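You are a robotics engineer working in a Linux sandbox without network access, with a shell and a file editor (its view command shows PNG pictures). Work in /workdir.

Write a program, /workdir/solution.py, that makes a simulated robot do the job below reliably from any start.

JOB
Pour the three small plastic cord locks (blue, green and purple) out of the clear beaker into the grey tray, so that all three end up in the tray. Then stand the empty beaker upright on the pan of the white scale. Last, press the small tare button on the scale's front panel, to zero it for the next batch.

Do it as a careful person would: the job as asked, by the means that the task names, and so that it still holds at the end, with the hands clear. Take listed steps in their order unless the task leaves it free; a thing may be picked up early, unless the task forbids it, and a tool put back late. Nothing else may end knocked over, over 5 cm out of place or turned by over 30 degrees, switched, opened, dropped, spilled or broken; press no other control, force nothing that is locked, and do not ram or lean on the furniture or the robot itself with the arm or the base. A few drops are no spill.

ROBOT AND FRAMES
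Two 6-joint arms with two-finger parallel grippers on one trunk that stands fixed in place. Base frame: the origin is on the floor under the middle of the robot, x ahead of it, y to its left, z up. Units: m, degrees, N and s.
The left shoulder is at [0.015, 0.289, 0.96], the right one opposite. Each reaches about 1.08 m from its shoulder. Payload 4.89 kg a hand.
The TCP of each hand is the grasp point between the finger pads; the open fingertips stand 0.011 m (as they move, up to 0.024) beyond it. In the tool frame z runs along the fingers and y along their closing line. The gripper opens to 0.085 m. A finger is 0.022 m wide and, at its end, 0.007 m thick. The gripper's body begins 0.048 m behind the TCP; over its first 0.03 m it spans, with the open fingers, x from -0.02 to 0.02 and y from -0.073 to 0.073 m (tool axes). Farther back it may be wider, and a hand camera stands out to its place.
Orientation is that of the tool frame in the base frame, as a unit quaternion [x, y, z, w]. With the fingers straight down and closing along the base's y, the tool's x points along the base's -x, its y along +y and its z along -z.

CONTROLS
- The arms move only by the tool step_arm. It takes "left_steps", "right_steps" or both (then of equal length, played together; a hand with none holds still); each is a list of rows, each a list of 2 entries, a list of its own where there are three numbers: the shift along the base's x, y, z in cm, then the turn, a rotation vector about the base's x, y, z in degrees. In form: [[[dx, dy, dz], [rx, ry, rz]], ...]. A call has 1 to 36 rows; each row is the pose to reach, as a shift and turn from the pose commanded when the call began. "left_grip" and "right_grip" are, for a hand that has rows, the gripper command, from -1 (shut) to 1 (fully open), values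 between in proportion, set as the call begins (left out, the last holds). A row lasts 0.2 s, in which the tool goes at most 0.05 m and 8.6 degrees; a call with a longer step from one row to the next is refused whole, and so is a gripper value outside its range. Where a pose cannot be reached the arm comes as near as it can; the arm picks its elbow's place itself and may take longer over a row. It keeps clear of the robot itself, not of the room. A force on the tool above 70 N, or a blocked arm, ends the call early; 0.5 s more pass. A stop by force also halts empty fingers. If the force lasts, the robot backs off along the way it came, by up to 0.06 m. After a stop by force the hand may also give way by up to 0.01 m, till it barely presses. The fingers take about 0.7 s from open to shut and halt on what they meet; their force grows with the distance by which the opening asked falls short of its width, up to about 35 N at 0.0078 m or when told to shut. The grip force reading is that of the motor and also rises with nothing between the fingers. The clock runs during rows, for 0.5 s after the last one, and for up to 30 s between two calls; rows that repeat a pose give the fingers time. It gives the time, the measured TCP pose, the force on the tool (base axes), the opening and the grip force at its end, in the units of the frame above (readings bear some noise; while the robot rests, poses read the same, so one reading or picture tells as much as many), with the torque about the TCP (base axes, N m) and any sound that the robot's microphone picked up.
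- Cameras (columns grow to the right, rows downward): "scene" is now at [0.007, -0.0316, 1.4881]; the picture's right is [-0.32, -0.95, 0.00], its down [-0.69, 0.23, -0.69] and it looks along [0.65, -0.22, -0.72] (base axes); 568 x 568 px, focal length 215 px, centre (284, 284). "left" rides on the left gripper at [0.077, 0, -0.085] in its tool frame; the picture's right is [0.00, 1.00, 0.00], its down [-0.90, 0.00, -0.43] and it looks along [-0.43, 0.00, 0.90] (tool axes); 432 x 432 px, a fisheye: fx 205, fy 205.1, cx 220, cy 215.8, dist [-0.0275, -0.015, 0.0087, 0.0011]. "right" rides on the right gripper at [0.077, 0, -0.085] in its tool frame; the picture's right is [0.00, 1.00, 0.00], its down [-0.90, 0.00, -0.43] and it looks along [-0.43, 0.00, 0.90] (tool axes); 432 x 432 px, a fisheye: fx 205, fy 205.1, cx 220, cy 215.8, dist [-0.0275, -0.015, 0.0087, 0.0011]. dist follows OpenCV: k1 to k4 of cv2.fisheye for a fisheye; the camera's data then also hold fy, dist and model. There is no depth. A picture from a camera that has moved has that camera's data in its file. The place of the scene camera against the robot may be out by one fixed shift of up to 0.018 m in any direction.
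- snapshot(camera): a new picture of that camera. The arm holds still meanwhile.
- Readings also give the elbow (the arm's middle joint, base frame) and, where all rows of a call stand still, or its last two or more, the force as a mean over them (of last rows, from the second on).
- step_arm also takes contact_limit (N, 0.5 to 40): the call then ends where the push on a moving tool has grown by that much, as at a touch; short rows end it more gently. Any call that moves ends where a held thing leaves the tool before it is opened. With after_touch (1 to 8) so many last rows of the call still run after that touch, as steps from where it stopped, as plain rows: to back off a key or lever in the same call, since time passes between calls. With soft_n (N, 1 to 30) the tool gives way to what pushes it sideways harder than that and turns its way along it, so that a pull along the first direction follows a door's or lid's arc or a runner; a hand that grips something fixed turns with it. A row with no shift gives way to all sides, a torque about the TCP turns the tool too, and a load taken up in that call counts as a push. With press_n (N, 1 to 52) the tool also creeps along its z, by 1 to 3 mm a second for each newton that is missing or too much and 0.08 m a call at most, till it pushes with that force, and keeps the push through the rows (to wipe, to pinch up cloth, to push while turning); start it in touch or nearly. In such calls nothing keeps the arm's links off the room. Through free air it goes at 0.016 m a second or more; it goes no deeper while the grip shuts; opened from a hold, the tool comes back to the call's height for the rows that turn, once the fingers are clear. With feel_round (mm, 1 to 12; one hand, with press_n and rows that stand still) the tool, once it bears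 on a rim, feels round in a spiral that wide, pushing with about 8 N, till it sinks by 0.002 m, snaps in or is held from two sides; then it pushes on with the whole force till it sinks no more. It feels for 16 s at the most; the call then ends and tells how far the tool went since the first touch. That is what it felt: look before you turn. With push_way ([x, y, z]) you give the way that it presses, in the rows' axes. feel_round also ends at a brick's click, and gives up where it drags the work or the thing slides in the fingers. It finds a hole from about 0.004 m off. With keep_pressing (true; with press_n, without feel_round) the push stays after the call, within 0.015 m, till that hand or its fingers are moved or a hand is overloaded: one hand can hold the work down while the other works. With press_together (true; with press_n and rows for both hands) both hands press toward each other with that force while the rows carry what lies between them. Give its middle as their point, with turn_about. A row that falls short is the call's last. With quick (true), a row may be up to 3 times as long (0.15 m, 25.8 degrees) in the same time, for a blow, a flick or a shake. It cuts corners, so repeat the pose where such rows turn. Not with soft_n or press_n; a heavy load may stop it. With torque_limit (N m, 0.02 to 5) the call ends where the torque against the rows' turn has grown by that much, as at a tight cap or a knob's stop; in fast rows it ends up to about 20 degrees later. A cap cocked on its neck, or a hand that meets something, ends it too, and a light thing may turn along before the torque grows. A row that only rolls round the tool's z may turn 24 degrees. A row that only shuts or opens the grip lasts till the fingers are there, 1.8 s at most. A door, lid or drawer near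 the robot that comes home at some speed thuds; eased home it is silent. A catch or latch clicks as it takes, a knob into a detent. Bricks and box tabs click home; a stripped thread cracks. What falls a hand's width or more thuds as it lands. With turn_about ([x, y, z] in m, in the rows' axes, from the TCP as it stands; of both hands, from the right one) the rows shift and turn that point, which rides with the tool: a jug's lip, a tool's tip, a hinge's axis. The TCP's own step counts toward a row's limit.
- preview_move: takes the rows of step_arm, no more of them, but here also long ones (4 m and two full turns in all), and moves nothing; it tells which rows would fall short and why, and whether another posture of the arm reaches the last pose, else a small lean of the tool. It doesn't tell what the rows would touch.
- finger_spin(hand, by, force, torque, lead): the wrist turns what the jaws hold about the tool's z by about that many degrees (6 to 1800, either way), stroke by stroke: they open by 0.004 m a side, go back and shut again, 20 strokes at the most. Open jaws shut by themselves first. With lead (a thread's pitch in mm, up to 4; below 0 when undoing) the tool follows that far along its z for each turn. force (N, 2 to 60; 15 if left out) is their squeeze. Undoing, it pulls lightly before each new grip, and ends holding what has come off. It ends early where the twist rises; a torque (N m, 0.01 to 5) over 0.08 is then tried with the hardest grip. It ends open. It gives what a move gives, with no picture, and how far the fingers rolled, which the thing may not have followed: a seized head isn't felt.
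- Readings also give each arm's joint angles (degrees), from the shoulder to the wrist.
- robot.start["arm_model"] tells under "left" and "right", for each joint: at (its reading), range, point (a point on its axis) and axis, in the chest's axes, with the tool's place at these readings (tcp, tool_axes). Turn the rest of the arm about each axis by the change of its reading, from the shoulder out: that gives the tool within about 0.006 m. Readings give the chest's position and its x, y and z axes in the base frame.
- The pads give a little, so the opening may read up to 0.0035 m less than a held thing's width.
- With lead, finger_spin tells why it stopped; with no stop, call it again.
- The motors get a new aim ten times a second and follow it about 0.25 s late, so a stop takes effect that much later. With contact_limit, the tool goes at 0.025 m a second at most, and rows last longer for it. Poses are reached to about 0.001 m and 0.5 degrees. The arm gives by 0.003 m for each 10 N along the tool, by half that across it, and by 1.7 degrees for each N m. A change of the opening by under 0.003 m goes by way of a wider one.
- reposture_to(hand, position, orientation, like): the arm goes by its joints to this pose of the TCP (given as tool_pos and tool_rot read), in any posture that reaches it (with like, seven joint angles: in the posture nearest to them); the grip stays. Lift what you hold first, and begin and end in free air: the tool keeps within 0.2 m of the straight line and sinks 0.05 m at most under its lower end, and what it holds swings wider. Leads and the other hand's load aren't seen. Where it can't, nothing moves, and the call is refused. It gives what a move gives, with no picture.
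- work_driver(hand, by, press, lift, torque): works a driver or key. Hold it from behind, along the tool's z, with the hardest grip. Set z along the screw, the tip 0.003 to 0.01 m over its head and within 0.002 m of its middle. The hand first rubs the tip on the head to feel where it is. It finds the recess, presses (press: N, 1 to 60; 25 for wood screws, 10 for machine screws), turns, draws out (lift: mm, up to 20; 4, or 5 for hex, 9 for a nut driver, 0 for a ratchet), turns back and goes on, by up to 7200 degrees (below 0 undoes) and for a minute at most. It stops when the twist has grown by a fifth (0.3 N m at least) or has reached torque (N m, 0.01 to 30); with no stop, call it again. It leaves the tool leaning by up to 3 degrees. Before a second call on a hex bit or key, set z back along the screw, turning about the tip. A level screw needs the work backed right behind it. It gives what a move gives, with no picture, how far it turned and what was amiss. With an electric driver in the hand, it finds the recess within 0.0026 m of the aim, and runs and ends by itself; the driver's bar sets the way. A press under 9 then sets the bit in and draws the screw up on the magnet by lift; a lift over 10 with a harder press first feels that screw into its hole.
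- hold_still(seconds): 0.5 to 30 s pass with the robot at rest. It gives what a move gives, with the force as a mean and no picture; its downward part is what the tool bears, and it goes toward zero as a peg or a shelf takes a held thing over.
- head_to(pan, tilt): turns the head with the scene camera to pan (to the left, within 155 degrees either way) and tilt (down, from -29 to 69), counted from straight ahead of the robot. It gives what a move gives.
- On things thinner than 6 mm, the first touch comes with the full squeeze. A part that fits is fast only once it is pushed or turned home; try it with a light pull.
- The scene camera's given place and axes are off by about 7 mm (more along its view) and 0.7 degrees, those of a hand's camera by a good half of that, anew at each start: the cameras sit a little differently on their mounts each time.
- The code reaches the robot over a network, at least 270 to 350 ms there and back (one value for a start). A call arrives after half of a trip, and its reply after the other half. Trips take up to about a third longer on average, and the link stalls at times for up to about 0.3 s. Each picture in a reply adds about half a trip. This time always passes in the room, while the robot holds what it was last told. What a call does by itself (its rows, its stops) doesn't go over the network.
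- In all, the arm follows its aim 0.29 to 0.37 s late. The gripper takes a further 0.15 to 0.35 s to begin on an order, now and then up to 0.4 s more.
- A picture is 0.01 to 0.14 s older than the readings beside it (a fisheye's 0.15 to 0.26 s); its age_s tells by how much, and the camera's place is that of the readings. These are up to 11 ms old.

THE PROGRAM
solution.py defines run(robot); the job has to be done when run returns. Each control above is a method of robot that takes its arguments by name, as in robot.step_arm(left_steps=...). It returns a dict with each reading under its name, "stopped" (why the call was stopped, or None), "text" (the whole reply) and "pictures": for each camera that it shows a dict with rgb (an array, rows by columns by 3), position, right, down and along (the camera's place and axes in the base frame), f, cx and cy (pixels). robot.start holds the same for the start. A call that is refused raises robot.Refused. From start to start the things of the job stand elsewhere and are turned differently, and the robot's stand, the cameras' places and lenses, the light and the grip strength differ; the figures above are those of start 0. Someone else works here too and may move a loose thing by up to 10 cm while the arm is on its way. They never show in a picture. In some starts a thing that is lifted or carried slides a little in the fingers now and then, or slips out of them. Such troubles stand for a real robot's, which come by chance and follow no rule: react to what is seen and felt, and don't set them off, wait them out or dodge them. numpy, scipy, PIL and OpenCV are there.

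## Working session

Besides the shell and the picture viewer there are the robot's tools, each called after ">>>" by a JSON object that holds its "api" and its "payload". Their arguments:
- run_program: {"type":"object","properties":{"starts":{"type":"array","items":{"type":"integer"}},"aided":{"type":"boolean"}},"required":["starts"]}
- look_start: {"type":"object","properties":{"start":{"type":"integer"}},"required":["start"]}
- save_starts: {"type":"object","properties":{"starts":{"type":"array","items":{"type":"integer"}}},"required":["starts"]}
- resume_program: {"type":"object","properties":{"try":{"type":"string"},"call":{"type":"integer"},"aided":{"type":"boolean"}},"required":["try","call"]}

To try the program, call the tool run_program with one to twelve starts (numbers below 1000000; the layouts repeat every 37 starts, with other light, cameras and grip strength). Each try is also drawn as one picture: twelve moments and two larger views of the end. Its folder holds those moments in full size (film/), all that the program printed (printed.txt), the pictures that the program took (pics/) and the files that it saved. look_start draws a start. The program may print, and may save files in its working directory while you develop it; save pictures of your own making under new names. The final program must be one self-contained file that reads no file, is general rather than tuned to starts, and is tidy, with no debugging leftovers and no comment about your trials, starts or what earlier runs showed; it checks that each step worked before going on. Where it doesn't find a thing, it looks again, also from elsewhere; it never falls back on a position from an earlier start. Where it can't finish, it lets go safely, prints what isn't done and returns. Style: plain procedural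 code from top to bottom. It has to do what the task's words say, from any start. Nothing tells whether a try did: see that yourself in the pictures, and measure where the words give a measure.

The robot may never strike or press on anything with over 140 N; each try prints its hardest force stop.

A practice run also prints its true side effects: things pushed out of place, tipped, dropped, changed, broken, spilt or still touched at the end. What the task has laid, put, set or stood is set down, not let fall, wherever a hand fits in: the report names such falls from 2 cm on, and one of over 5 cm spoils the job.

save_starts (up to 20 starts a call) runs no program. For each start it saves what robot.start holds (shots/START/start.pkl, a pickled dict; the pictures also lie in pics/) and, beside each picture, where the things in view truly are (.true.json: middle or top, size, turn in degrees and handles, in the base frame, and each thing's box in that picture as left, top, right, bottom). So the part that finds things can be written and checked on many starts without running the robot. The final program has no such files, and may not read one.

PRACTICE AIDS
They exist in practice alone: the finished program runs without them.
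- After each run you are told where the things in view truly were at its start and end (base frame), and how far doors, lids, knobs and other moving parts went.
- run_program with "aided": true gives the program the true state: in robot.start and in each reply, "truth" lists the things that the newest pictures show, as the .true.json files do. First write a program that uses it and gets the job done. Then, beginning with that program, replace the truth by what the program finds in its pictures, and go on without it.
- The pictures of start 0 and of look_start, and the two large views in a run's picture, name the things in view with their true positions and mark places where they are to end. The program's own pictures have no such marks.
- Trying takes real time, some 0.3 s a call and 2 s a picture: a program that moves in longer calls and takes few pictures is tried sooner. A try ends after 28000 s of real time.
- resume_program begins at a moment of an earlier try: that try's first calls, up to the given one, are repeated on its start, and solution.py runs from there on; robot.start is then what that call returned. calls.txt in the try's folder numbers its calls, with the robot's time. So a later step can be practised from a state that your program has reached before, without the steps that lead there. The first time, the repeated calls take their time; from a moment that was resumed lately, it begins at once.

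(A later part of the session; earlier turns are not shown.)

View /workdir/pics/g.png

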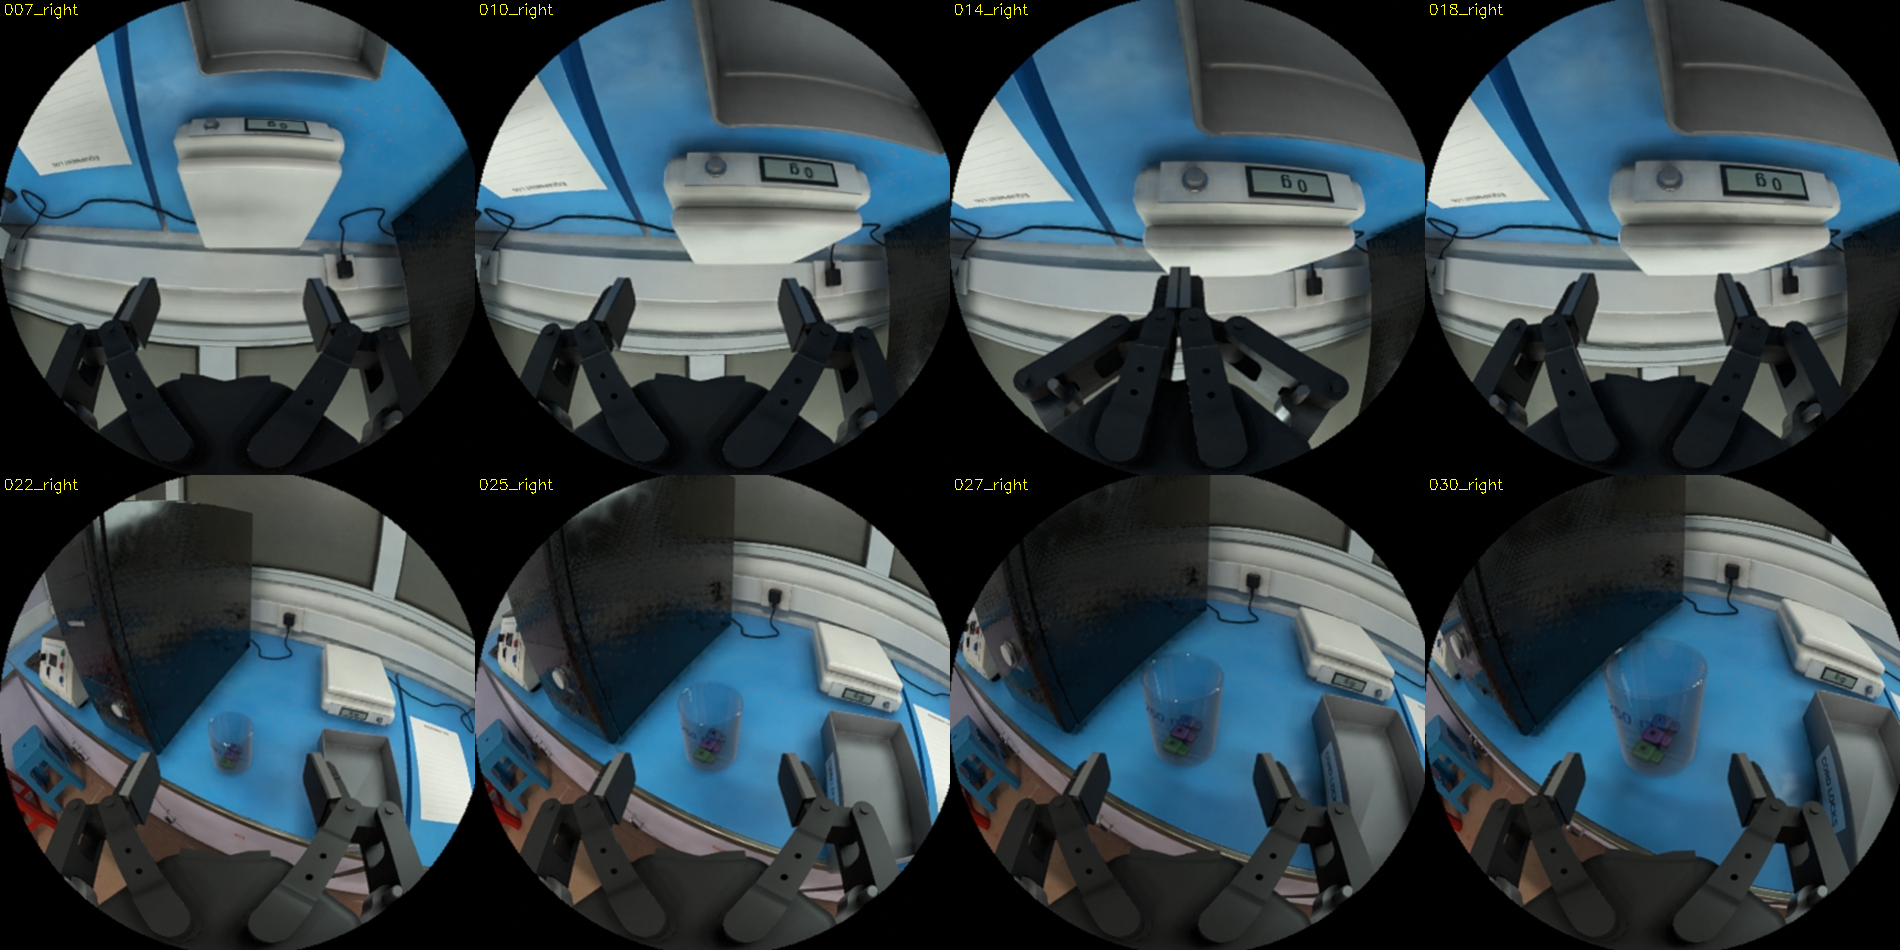

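View /workdir/pics/g2.png

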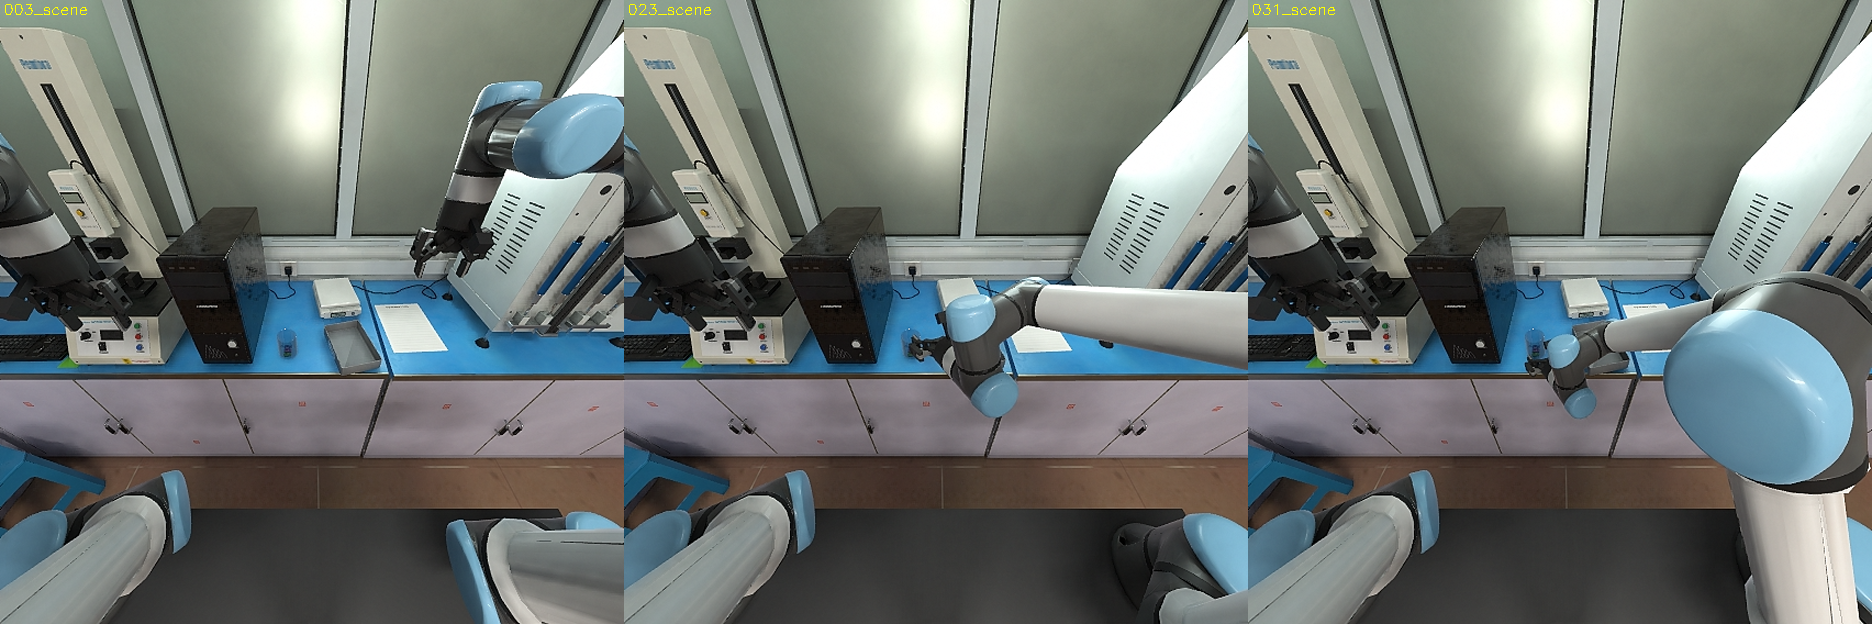

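```bash
cd /workdir; cat > dev/aided.py <<'E'
import numpy as np, cv2, pickle
from scipy.spatial.transform import Rotation as Rot

UP = np.array([0., 0., 1.])
SHOULDER = np.array([0.06, -0.42])
S = {}
LOG = []

def heading(deg):
    return np.array([np.cos(np.radians(deg)), np.sin(np.radians(deg)), 0.0])

def tool_frame(azimuth, pitch, roll=0.0):
    z = heading(azimuth)*np.cos(np.radians(pitch)) - UP*np.sin(np.radians(pitch))
    y = heading(azimuth+90)
    return Rot.from_matrix(np.column_stack([np.cross(y, z), y, z])) * Rot.from_euler('z', roll, degrees=True)

def arm_azimuth(p):
    d = p[:2]-SHOULDER
    return np.degrees(np.arctan2(d[1], d[0]) - np.arcsin(0.127/np.linalg.norm(d)))

def pose(hand='right'):
    return np.array(S['r'][hand+'_tool_pos']), Rot.from_quat(S['r'][hand+'_tool_rot'])

def follow(robot, way, hand='right', step=0.04, turn=7.0, grip=None, **kw):
    p, R = pose(hand)
    poses = []
    for q, Q in way:
        d = np.array(q)-p; w = (Q*R.inv()).as_rotvec(degrees=True)
        n = int(max(1, np.ceil(np.linalg.norm(d)/step), np.ceil(np.linalg.norm(w)/turn)))
        poses += [(p+d*i/n, Rot.from_rotvec(w*i/n, degrees=True)*R) for i in range(1, n+1)]
        p, R = np.array(q), Q
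    while poses:
        p, R = pose(hand)
        rows = []
        while poses and len(rows) < 36 and (poses[0][1]*R.inv()).magnitude() < 2.4:
            q, Q = poses.pop(0)
            rows.append([(100*(q-p)).tolist(), (Q*R.inv()).as_rotvec(degrees=True).tolist()])
        a = {hand+'_steps': rows}
        if grip is not None: a[hand+'_grip'] = grip
        r = S['r'] = robot.step_arm(**a, **kw)
        print('  t%.1f'%r['t'], r['right_tool_pos'], r['right_joint angles'], 'gap', r['right_finger_gap'], 'F', r['right_contact_force'], r['right_grasp_force'], r['stopped'], [l for l in r['text'].split('\n') if not l.startswith(('left_','right_','chest','head','t:','right joints'))])
        if r['stopped']: return False
    return True

def move(robot, p, R=None, **kw):
    return follow(robot, [(p, pose(kw.get('hand', 'right'))[1] if R is None else R)], **kw)

T = {}
def snap(robot, tag, c='right'):
    r = robot.snapshot(camera=c)
    LOG.append(dict(tag=tag, cam=c, pic=r['pictures'][c], truth=r['truth'], state={k: v for k, v in S['r'].items() if k not in ('pictures', 'truth')}))
    for t in r['truth']:
        if t['name'] in ('beaker', 'sample tray', 'parts scale') and t['name'] in T and np.linalg.norm(np.subtract(t['centre'], T[t['name']]['centre'])) > 0.002:
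            print('   ', tag, t['name'], t['centre'], t['yaw'], t['tilt'])
        T[t['name']] = t
    return r

def where(name):
    t = T[name]
    return np.array(t.get('centre', t.get('top')))

def job(robot):
    S['r'] = robot.start
    for t in robot.start['truth']: T[t['name']] = t
    p, R = pose('left')
    follow(robot, [(p+[-0.08, 0, 0.02], R), ([0.33, 0.36, 1.2], R)], hand='left')
    move(robot, [0.42, -0.36, 1.2])
    S['r'] = robot.head_to(pan=0, tilt=40)
    snap(robot, 'scene', 'scene')
    move(robot, [0.60, -0.05, 1.10], tool_frame(0, 75)); snap(robot, 'over')
    move(robot, [0.50, -0.10, 1.10], tool_frame(10, 50))
    A, az, H = 10.0, 12.0, 0.05
    b = where('beaker')*[1, 1, 0] + UP*0.8
    R = tool_frame(az, 35, 180)
    S['r'] = robot.reposture_to(hand='right', position=(b-heading(az)*0.15+UP*0.22).tolist(), orientation=R.as_quat().tolist(), like=[30, 10, 0, 105, 0, -100, 0])
    snap(robot, 'far')
    for back, z, pitch in [(0.09, 0.13, 35), (0.07, H+0.02, A), (0.0, H, A)]:
        for k in range(3):
            b = where('beaker')*[1, 1, 0] + UP*0.8
            move(robot, b-heading(az)*back+UP*z, tool_frame(az, pitch, 180), step=0.025)
            snap(robot, 'beaker%.2f' % back)
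            if np.linalg.norm((where('beaker')-b)[:2]) < 0.003: break
    p, R = pose()
    move(robot, p, grip=-1)
    snap(robot, 'held')
    axis = R.inv().apply(UP); foot = R.inv().apply(b-p)
    move(robot, p+UP*0.015, step=0.01); snap(robot, 'lift0')
    move(robot, p+UP*0.06, step=0.02); snap(robot, 'lift'); snap(robot, 'lift', 'scene')
    tray = where('sample tray')
    az = arm_azimuth(tray)
    def pour_pose(pitch, roll, low):
        R = tool_frame(az, pitch, 180+roll)
        a = R.apply(axis); f = R.apply(foot)
        down = -UP+a*a[2]; down /= max(np.linalg.norm(down), 1e-6)
        lip = f+a*0.09+down*0.035
        lowest = min(lip[2], (f+down*0.035)[2])
        mouth = f+a*0.09
        tilt = np.degrees(np.arccos(a[2]))
        aim = mouth+(lip-mouth)*min(1, tilt/90)
        out = a*[1, 1, 0]
        q = tray-aim-out*0.02
        q[2] = 0.8+low-lowest
        return q, R
    move(robot, *pour_pose(A, 0, 0.06), step=0.025); snap(robot, 'overtray')
    tray = where('sample tray')
    follow(robot, [pour_pose(25, 0, 0.06)]+[pour_pose(40, r, 0.06) for r in range(0, 91, 15)]); snap(robot, 'roll90')
    tray = where('sample tray')
    for r0, low in [(110, 0.055), (130, 0.045), (150, 0.04), (165, 0.04)]:
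        follow(robot, [pour_pose(40, r0, low)], turn=3); snap(robot, 'roll%d' % r0)
        print('    ', [t['centre'] for t in LOG[-1]['truth'] if t['name'] == 'cord lock'])
    follow(robot, [pour_pose(28, 165, 0.05)], turn=3); snap(robot, 'steep')
    print('    ', [t['centre'] for t in LOG[-1]['truth'] if t['name'] == 'cord lock'])
    follow(robot, [pour_pose(40, r, 0.065) for r in range(165, -1, -15)]); snap(robot, 'back')
    pan = where('parts scale pan')
    p, R = pour_pose(A, 0, 0.08); move(robot, p, R); snap(robot, 'upright')
    az = arm_azimuth(pan); R = tool_frame(az, A, 180)
    goal = pan-heading(az)*0.02-R.apply(foot)
    move(robot, goal-heading(az)*0.15+UP*0.02, R, step=0.03); snap(robot, 'nearpan')
    move(robot, goal+UP*0.015, R, step=0.03); snap(robot, 'overpan')
    move(robot, goal-UP*0.01, R, step=0.004, contact_limit=3); snap(robot, 'down')
    p, R = pose()
    move(robot, p, grip=1); snap(robot, 'open')
    move(robot, p-heading(az)*0.09+UP*0.015, step=0.02); snap(robot, 'off')
    move(robot, [0.62, -0.15, 1.1], tool_frame(15, 35, 180)); snap(robot, 'away')
    S['r'] = robot.reposture_to(hand='right', position=[0.62, -0.15, 1.1], orientation=tool_frame(10, 65).as_quat().tolist(), like=[10, 10, 0, 90, 120, 90, 0])
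    snap(robot, 'normal')
    yaw = T['parts scale pan']['yaw']+90
    n = heading(yaw)
    button = pan-n*0.1394-heading(yaw+90)*0.052; button[2] = 0.823
    move(robot, button-n*0.01+UP*0.085, tool_frame(yaw, 45), grip=-1); snap(robot, 'panel')
    print(T['parts scale tare button'], button)
    button = np.array(T['parts scale tare button']['handles'][0])
    R = tool_frame(yaw, 68)
    tip = R.apply([-0.011, 0, 0.024])
    move(robot, button-tip-n*0.015+UP*0.04, R); snap(robot, 'above')
    move(robot, button-tip-n*0.012, R, step=0.015); snap(robot, 'before')
    move(robot, button-tip+n*0.012, R, step=0.002, contact_limit=8); snap(robot, 'pressed')
    print(T['parts scale tare button'], pose()[0]+tip-button)
    move(robot, button-tip-n*0.012, R)
    move(robot, button-n*0.01+UP*0.085, tool_frame(yaw, 45)); snap(robot, 'after')
    move(robot, [0.6, -0.2, 1.1]); snap(robot, 'end')

def run(robot):
    try: job(robot)
    finally: pickle.dump(LOG, open('log.pkl', 'wb'))
E
cp dev/aided.py solution.py
```

```text
(no output)
```

>>> {"api": "run_program", "payload": {"starts": [0], "aided": true}}

```text
start 0: the program ran to its end; ended at 111 s after 68 calls; force stops 0; side effects: beaker tipped; tray was pushed out of place; log sheet was pushed out of place; picture: runs/005_start0/film.png
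truly, at the start (base frame, m): beaker middle [0.63, 0.099, 0.845], turned -90.0 degrees; sample tray middle [0.644, -0.137, 0.823], turned -166.0 degrees; cord lock middle [0.612, 0.1, 0.809], turned -92.0 degrees; cord lock middle [0.63, 0.1, 0.809], turned -90.0 degrees; cord lock middle [0.648, 0.1, 0.809], turned -88.0 degrees; parts scale pan top [0.959, -0.102, 0.864], turned -82.0 degrees; computer power button middle [0.558, 0.268, 0.923], slid to -0.0 (shut 0.0, open 0.003); computer middle [0.788, 0.31, 1.012], turned -90.0 degrees
truly, at the end (base frame, m): beaker middle [0.708, -0.102, 0.834], turned -91.0 degrees; sample tray middle [0.704, -0.435, 0.823], turned -129.0 degrees; cord lock middle [0.696, -0.519, 0.81], turned -1.0 degrees; cord lock middle [0.693, -0.469, 0.81], turned -171.0 degrees; cord lock middle [0.733, -0.461, 0.81], turned -56.0 degrees; parts scale pan top [1.002, -0.095, 0.864], turned -83.0 degrees; computer power button middle [0.558, 0.268, 0.923], slid to -0.0 (shut 0.0, open 0.003); pull tester up button middle [0.614, 0.597, 0.954], slid to -0.0 (shut 0.0, open 0.003); pull tester stop button middle [0.594, 0.597, 0.923], slid to -0.0 (shut 0.0, open 0.003)
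truly, parts that move: computer power button slides from 0 (shut) to 3 (open) mm: -0 at the start, -0 to -0 on the way, -0 at the end; pull tester up button slides from 0 (shut) to 3 (open) mm: -0 at the start, -0 to -0 on the way, -0 at the end; pull tester stop button slides from 0 (shut) to 3 (open) mm: -0 at the start, -0 to -0 on the way, -0 at the end; parts scale tare button slides from 0 (shut) to 3 (open) mm: -0 at the start, -0 to -0 on the way, -0 at the end
] 33.1 stopped in row 2 (right hand): the force on the tool changed by as much as was asked; the commanded pose now lies on the row's line, as far along as the tool got ["stopped in row 2 (right hand): the force on the tool changed by as much as was asked; the commanded pose now lies on the row's line, as far along as the tool got"]
    down beaker [0.915, -0.111, 0.921] -92.0 40
  t79.7 [0.94, -0.1063, 0.9445] [11.2, 52.4, 0.0, 56.6, 7.3, -89.4, 0.3] gap 0.0852 F [-0.1, 0.6, -0.2] 0.0 None []
    open beaker [0.918, -0.11, 0.921] -93.0 34
  t82.3 [0.8503, -0.1253, 0.9607] [11.1, 39.2, 0.0, 78.5, 16.0, -89.2, 0.3] gap 0.0852 F [-0.4, -0.3, 0.5] 0.1 None []
    off beaker [0.708, -0.099, 0.834] -91.0 91
  t86.2 [0.6214, -0.1509, 1.101] [12.1, 10.3, 0.0, 88.0, -26.5, -87.3, -1.6] gap 0.0852 F [0.0, 0.2, 0.6] 0.0 None []
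    away beaker [0.708, -0.102, 0.834] -91.0 90
  t94.5 [0.8163, -0.1714, 0.9084] [8.9, 39.3, 0.0, 96.3, 180.7, 91.4, 1.5] gap 0.0 F [-0.4, -0.2, -0.1] 28.5 None []
{'name': 'parts scale tare button', 'centre': [0.872, -0.162, 0.823], 'handles': [[0.87, -0.163, 0.823]], 'moves': 'slides', 'axis': [0.99, 0.11, 0.0], 'now': -0.0, 'shut_open': [0.0, 0.003]} [ 0.82697627 -0.17060099  0.823     ]
  t97.0 [0.8367, -0.1678, 0.8807] [8.8, 42.7, 0.0, 78.7, 143.5, 90.7, 1.9] gap 0.0 F [0.1, 0.0, 0.6] 28.2 None []
  t99.2 [0.8405, -0.1666, 0.8412] [8.8, 46.1, 0.0, 79.2, 147.4, 90.5, 1.4] gap 0.0 F [-1.0, 0.3, 0.8] 28.2 None []
  t102.8 [0.8542, -0.1654, 0.8413] [8.7, 47.7, 0.0, 75.9, 145.4, 90.5, 1.4] gap 0.0 F [-1.8, -0.8, -0.6] 24.6 stopped in row 11 (right hand): the force on the tool changed by as much as was asked; the commanded pose now lies on the row's line, as far along as the tool got ['heard: click', "stopped in row 11 (right hand): the force on the tool changed by as much as was asked; the commanded pose now lies on the row's line, as far along as the tool got"]
{'name': 'parts scale tare button', 'centre': [0.872, -0.162, 0.823], 'handles': [[0.87, -0.163, 0.823]], 'moves': 'slides', 'axis': [0.99, 0.11, 0.0], 'now': -0.0, 'shut_open': [0.0, 0.003]} [ 3.24654442e-03 -6.13784069e-05  1.68260018e-04]
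  t104.6 [0.8384, -0.1661, 0.8409] [8.8, 46.0, 0.0, 79.4, 147.4, 90.7, 1.9] gap 0.0 F [0.2, -0.4, 0.0] 27.6 None []
  t106.5 [0.8604, -0.1643, 0.9088] [8.9, 43.7, 0.0, 87.5, 176.1, 91.3, 1.4] gap 0.0 F [0.7, 0.3, 0.1] 27.9 None []
  t109.8 [0.5999, -0.1989, 1.0975] [9.8, -2.2, 0.0, 120.8, 163.6, 91.9, 2.1] gap 0.0 F [-1.2, 0.8, 0.2] 29.0 None []
```

```bash
cd /workdir; cut -c1-260 runs/005_start0/printed.txt | head -60; cat > dev/showlog.py <<'E'
import sys, cv2, pickle, numpy as np
L=pickle.load(open(sys.argv[1]+'/log.pkl','rb'))
sel=sys.argv[2] if len(sys.argv)>2 else ':'
sc=float(sys.argv[3]) if len(sys.argv)>3 else 0.75
idx=list(range(len(L)))
idx=eval(f'idx[{sel}]') if ':' in sel else [int(i) for i in sel.split(',')]
n=int(432*sc); cols=max(1,min(len(idx),1950//n))
ims=[]
for i in idx:
    im=cv2.resize(L[i]['pic']['rgb'][...,::-1],(n,n),interpolation=cv2.INTER_AREA if sc<1 else cv2.INTER_CUBIC)
    cv2.putText(im,f"{i} {L[i]['tag']}",(3,14),0,0.5,(0,255,255),1); ims.append(im)
while len(ims)%cols: ims.append(ims[0]*0)
cv2.imwrite('/workdir/pics/g.png',np.vstack([np.hstack(ims[i:i+cols]) for i in range(0,len(ims),cols)]))
E
python3 dev/showlog.py runs/005_start0
```

```text
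  t3.1 [0.4876, -0.2762, 1.2285] [1.3, -6.9, 0.0, 83.8, 76.9, 90.0, 1.3] gap 0.0853 F [0.1, 0.0, 0.2] 0.1 None ["left joints allow a turn about the tool's z of: [150.0, -190.0]"]
  t4.7 [0.4216, -0.3589, 1.1996] [-11.9, -19.6, 0.0, 97.6, 78.1, 89.8, -11.9] gap 0.0853 F [0.9, -0.1, 1.0] 0.0 None []
  t9.9 [0.5986, -0.0513, 1.1015] [25.0, 14.1, 0.0, 84.6, 112.0, 96.5, 24.3] gap 0.0853 F [-0.3, 0.6, 0.3] 0.0 None []
  t12.3 [0.4987, -0.1001, 1.1] [26.5, -6.8, 0.0, 121.1, 153.6, 100.3, 12.8] gap 0.0853 F [0.0, 0.3, 0.3] 0.0 None []
  t20.3 [0.5416, 0.0804, 0.9299] [43.6, 33.5, 0.0, 81.9, -14.0, -115.5, 19.5] gap 0.0853 F [0.6, -0.8, -0.5] 0.0 None []
  t22.7 [0.562, 0.0836, 0.8707] [44.6, 37.9, 0.0, 98.7, 34.9, -122.0, 6.2] gap 0.0853 F [0.0, -0.5, -0.1] 0.0 None []
  t24.9 [0.6295, 0.0998, 0.8494] [41.0, 44.8, 0.0, 89.2, 32.7, -118.5, 5.3] gap 0.0853 F [0.2, -0.4, -0.6] 0.0 None []
  t27.8 [0.6293, 0.0997, 0.8497] [41.0, 44.8, 0.0, 89.2, 32.7, -118.4, 5.3] gap 0.0683 F [0.1, 0.2, 0.9] 34.9 None []
  t29.8 [0.6298, 0.0999, 0.8645] [41.0, 43.5, 0.0, 88.9, 31.1, -118.4, 5.3] gap 0.0683 F [-0.2, 0.6, 0.1] 34.7 None []
    lift0 beaker [0.631, 0.1, 0.86] -90.0 0
  t31.9 [0.6276, 0.1007, 0.9076] [41.2, 39.7, 0.0, 88.1, 26.4, -118.6, 5.3] gap 0.0666 F [-0.3, -0.1, 0.6] 19.7 None []
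    lift beaker [0.628, 0.1, 0.872] -96.0 1
  t36.0 [0.646, -0.1365, 0.9105] [13.7, 22.7, 0.0, 117.3, 39.7, -89.3, 0.0] gap 0.0662 F [0.0, 0.6, -0.5] 34.3 None []
    overtray beaker [0.646, -0.137, 0.875] -94.0 1
    overtray sample tray [0.644, -0.247, 0.823] -177.0 0
  t42.4 [0.6361, -0.1836, 0.9022] [8.0, 21.9, 0.0, 102.4, -5.5, -85.1, 85.7] gap 0.0662 F [0.6, 0.3, -1.1] 34.0 None []
    roll90 beaker [0.632, -0.148, 0.898] -169.0 83
    roll90 sample tray [0.644, -0.357, 0.823] -158.0 0
  t45.4 [0.6502, -0.3036, 0.8967] [-9.3, 20.3, 0.0, 106.2, -6.2, -71.7, 94.3] gap 0.0662 F [-0.5, 0.0, -0.3] 34.5 None []
    roll110 beaker [0.656, -0.269, 0.901] 168.0 95
     [[0.649, -0.233, 0.914], [0.66, -0.233, 0.901], [0.67, -0.234, 0.887]]
  t48.4 [0.6596, -0.3166, 0.8928] [-10.6, 21.4, 0.0, 105.3, -6.0, -71.3, 113.1] gap 0.0662 F [-0.5, 0.2, -0.6] 34.2 None []
    roll130 beaker [0.673, -0.285, 0.905] 150.0 108
     [[0.675, -0.254, 0.927], [0.686, -0.253, 0.913], [0.695, -0.252, 0.899]]
  t51.4 [0.6644, -0.3335, 0.8919] [-12.9, 22.0, 0.0, 104.6, -6.9, -69.3, 131.6] gap 0.0662 F [-0.3, 0.2, -0.2] 34.8 None []
    roll150 beaker [0.685, -0.31, 0.91] 134.0 119
     [[0.596, -0.427, 0.81], [0.618, -0.382, 0.81], [0.657, -0.394, 0.81]]
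  t54.0 [0.6661, -0.3429, 0.8921] [-14.3, 22.2, 0.0, 104.5, -7.0, -68.0, 145.6] gap 0.0662 F [0.8, -0.7, -0.9] 34.3 None []
    roll165 beaker [0.691, -0.327, 0.913] 125.0 124
     [[0.596, -0.427, 0.81], [0.618, -0.382, 0.81], [0.657, -0.394, 0.81]]
  t56.3 [0.6544, -0.3498, 0.9047] [-17.8, 17.3, 0.0, 114.7, 9.7, -61.8, 148.2] gap 0.0662 F [-0.3, -0.3, -1.1] 34.0 None []
    steep beaker [0.674, -0.335, 0.931] 125.0 135
     [[0.596, -0.427, 0.81], [0.618, -0.382, 0.81], [0.657, -0.394, 0.81]]
  t63.7 [0.6017, -0.3275, 0.9257] [-14.6, 11.8, 0.0, 112.8, -9.4, -67.7, 10.3] gap 0.0662 F [-0.9, 1.2, -0.1] 34.5 None []
  t66.0 [0.6054, -0.3668, 0.9254] [-20.5, 12.2, 0.0, 112.8, -10.3, -63.8, -24.3] gap 0.0662 F [0.6, -0.3, -1.1] 33.9 None []
    back beaker [0.591, -0.371, 0.893] -92.0 23
    back sample tray [0.677, -0.42, 0.823] -127.0 0
  t68.5 [0.6423, -0.3555, 0.9296] [-21.7, 13.4, 0.0, 127.3, 38.2, -54.5, -7.7] gap 0.0662 F [0.0, -0.6, 0.3] 33.6 None []
    upright beaker [0.645, -0.355, 0.894] -93.0 7
    upright sample tray [0.704, -0.435, 0.823] -129.0 0
  t72.9 [0.7928, -0.1363, 0.9353] [11.1, 34.3, 0.0, 92.7, 27.1, -89.1, 0.0] gap 0.0662 F [-0.4, 0.0, -0.7] 33.6 None []
    nearpan beaker [0.795, -0.136, 0.898] -96.0 8
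  t75.7 [0.9374, -0.1068, 0.9456] [11.1, 52.2, 0.0, 56.8, 7.0, -89.1, 0.4] gap 0.0662 F [-9.9, -2.5, 35.1] 33.5 None []
    overpan beaker [0.913, -0.111, 0.92] -92.0 40
    overpan parts scale [0.997, -0.095, 0.832] -83.0 0
  t77.5 [0.9397, -0.1063, 0.9464] [11.2, 52.3, 0.0, 56.4, 6.9, -89.3, 0.3] gap 0.0662 F [-1.1, -0.1, 3.9] 33.1 stopped in row 2 (right hand): the force on the tool changed by as much as was asked; the commanded pose now lies on the row's line, as far along as 
    down beaker [0.915, -0.111, 0.921] -92.0 40
  t79.7 [0.94, -0.1063, 0.9445] [11.2, 52.4, 0.0, 56.6, 7.3, -89.4, 0.3] gap 0.0852 F [-0.1, 0.6, -0.2] 0.0 None []
    open beaker [0.918, -0.11, 0.921] -93.0 34
  t82.3 [0.8503, -0.1253, 0.9607] [11.1, 39.2, 0.0, 78.5, 16.0, -89.2, 0.3] gap 0.0852 F [-0.4, -0.3, 0.5] 0.1 None []
    off beaker [0.708, -0.099, 0.834] -91.0 91
  t86.2 [0.6214, -0.1509, 1.101] [12.1, 10.3, 0.0, 88.0, -26.5, -87.3, -1.6] gap 0.0852 F [0.0, 0.2, 0.6] 0.0 None []
    away beaker [0.708, -0.102, 0.834] -91.0 90
  t94.5 [0.8163, -0.1714, 0.9084] [8.9, 39.3, 0.0, 96.3, 180.7, 91.4, 1.5] gap 0.0 F [-0.4, -0.2, -0.1] 28.5 None []
{'name': 'parts scale tare button', 'centre': [0.872, -0.162, 0.823], 'handles': [[0.87, -0.163, 0.823]], 'moves': 'slides', 'axis': [0.99, 0.11, 0.0], 'now': -0.0, 'shut_open': [0.0, 0.003]} [ 0.82697627 -0.17060099  0.823     ]
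  t97.0 [0.8367, -0.1678, 0.8807] [8.8, 42.7, 0.0, 78.7, 143.5, 90.7, 1.9] gap 0.0 F [0.1, 0.0, 0.6] 28.2 None []
  t99.2 [0.8405, -0.1666, 0.8412] [8.8, 46.1, 0.0, 79.2, 147.4, 90.5, 1.4] gap 0.0 F [-1.0, 0.3, 0.8] 28.2 None []
  t102.8 [0.8542, -0.1654, 0.8413] [8.7, 47.7, 0.0, 75.9, 145.4, 90.5, 1.4] gap 0.0 F [-1.8, -0.8, -0.6] 24.6 stopped in row 11 (right hand): the force on the tool changed by as much as was asked; the commanded pose now lies on the row's line, as far along as 
{'name': 'parts scale tare button', 'centre': [0.872, -0.162, 0.823], 'handles': [[0.87, -0.163, 0.823]], 'moves': 'slides', 'axis': [0.99, 0.11, 0.0], 'now': -0.0, 'shut_open': [0.0, 0.003]} [ 3.24654442e-03 -6.13784069e-05  1.68260018e-04]
  t104.6 [0.8384, -0.1661, 0.8409] [8.8, 46.0, 0.0, 79.4, 147.4, 90.7, 1.9] gap 0.0 F [0.2, -0.4, 0.0] 27.6 None []
```

View /workdir/pics/g.png

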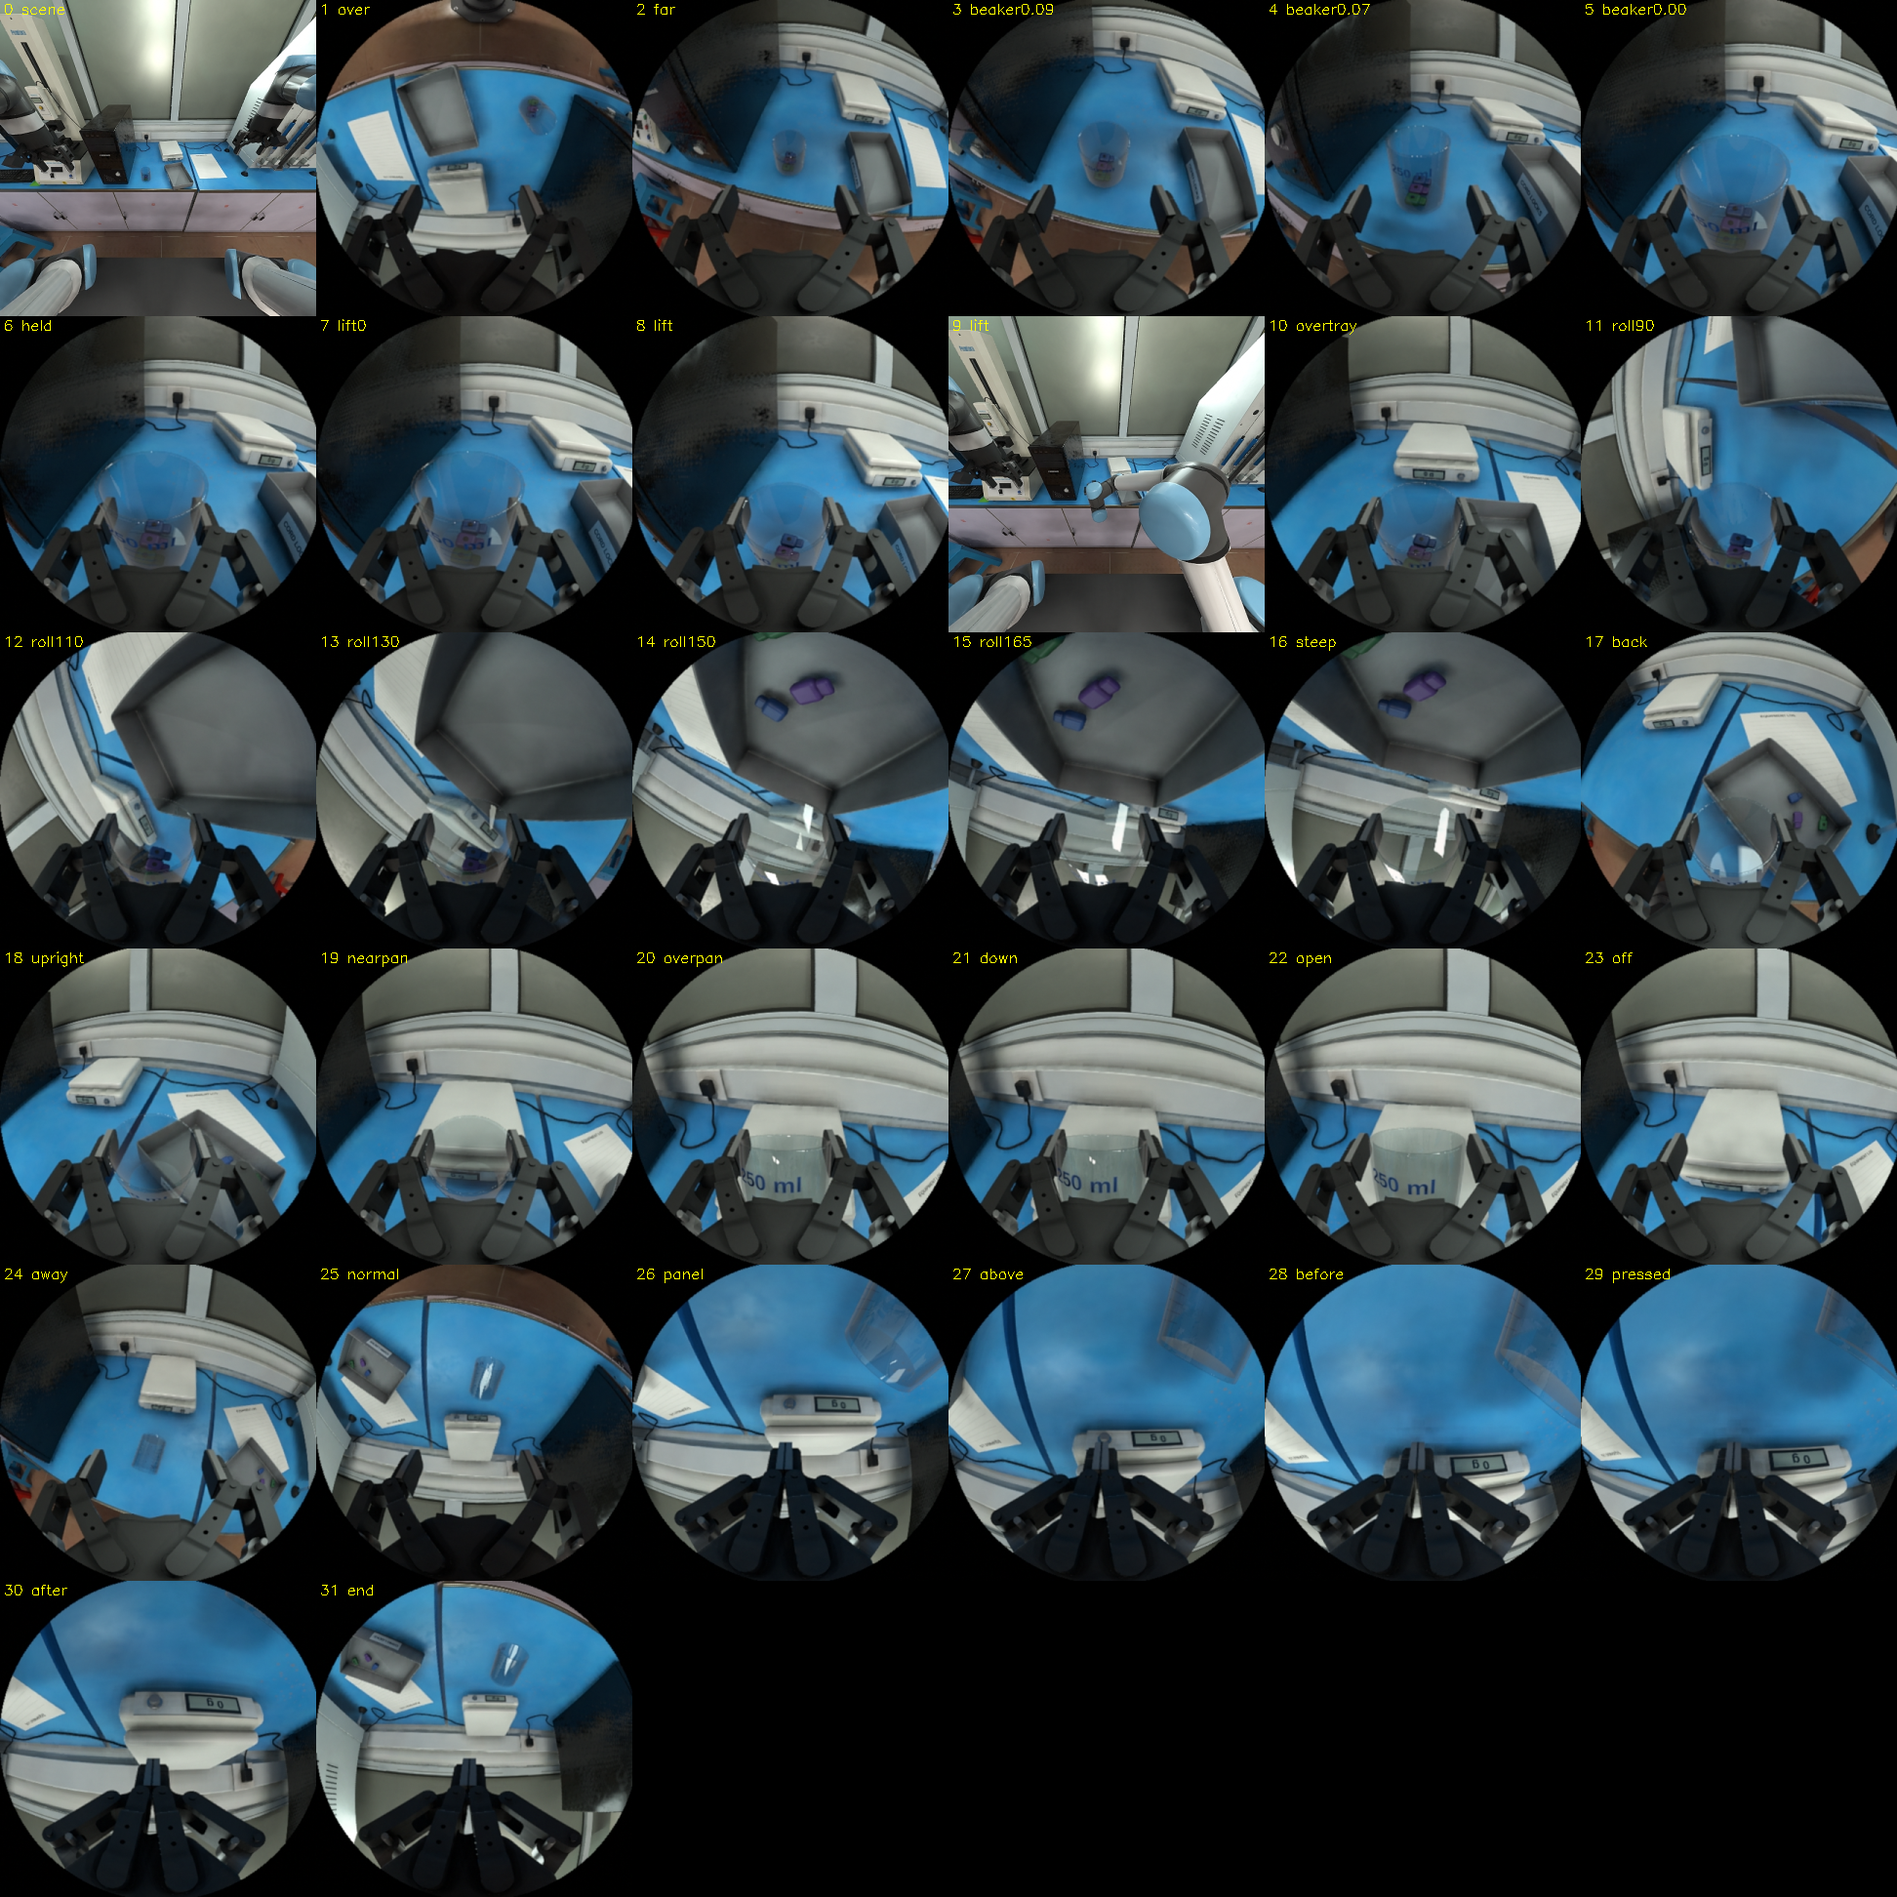

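```bash
cd /workdir; python3 dev/showlog.py runs/005_start0 3,4,6,8,19,26 1.5
```

```text
(no output)
```

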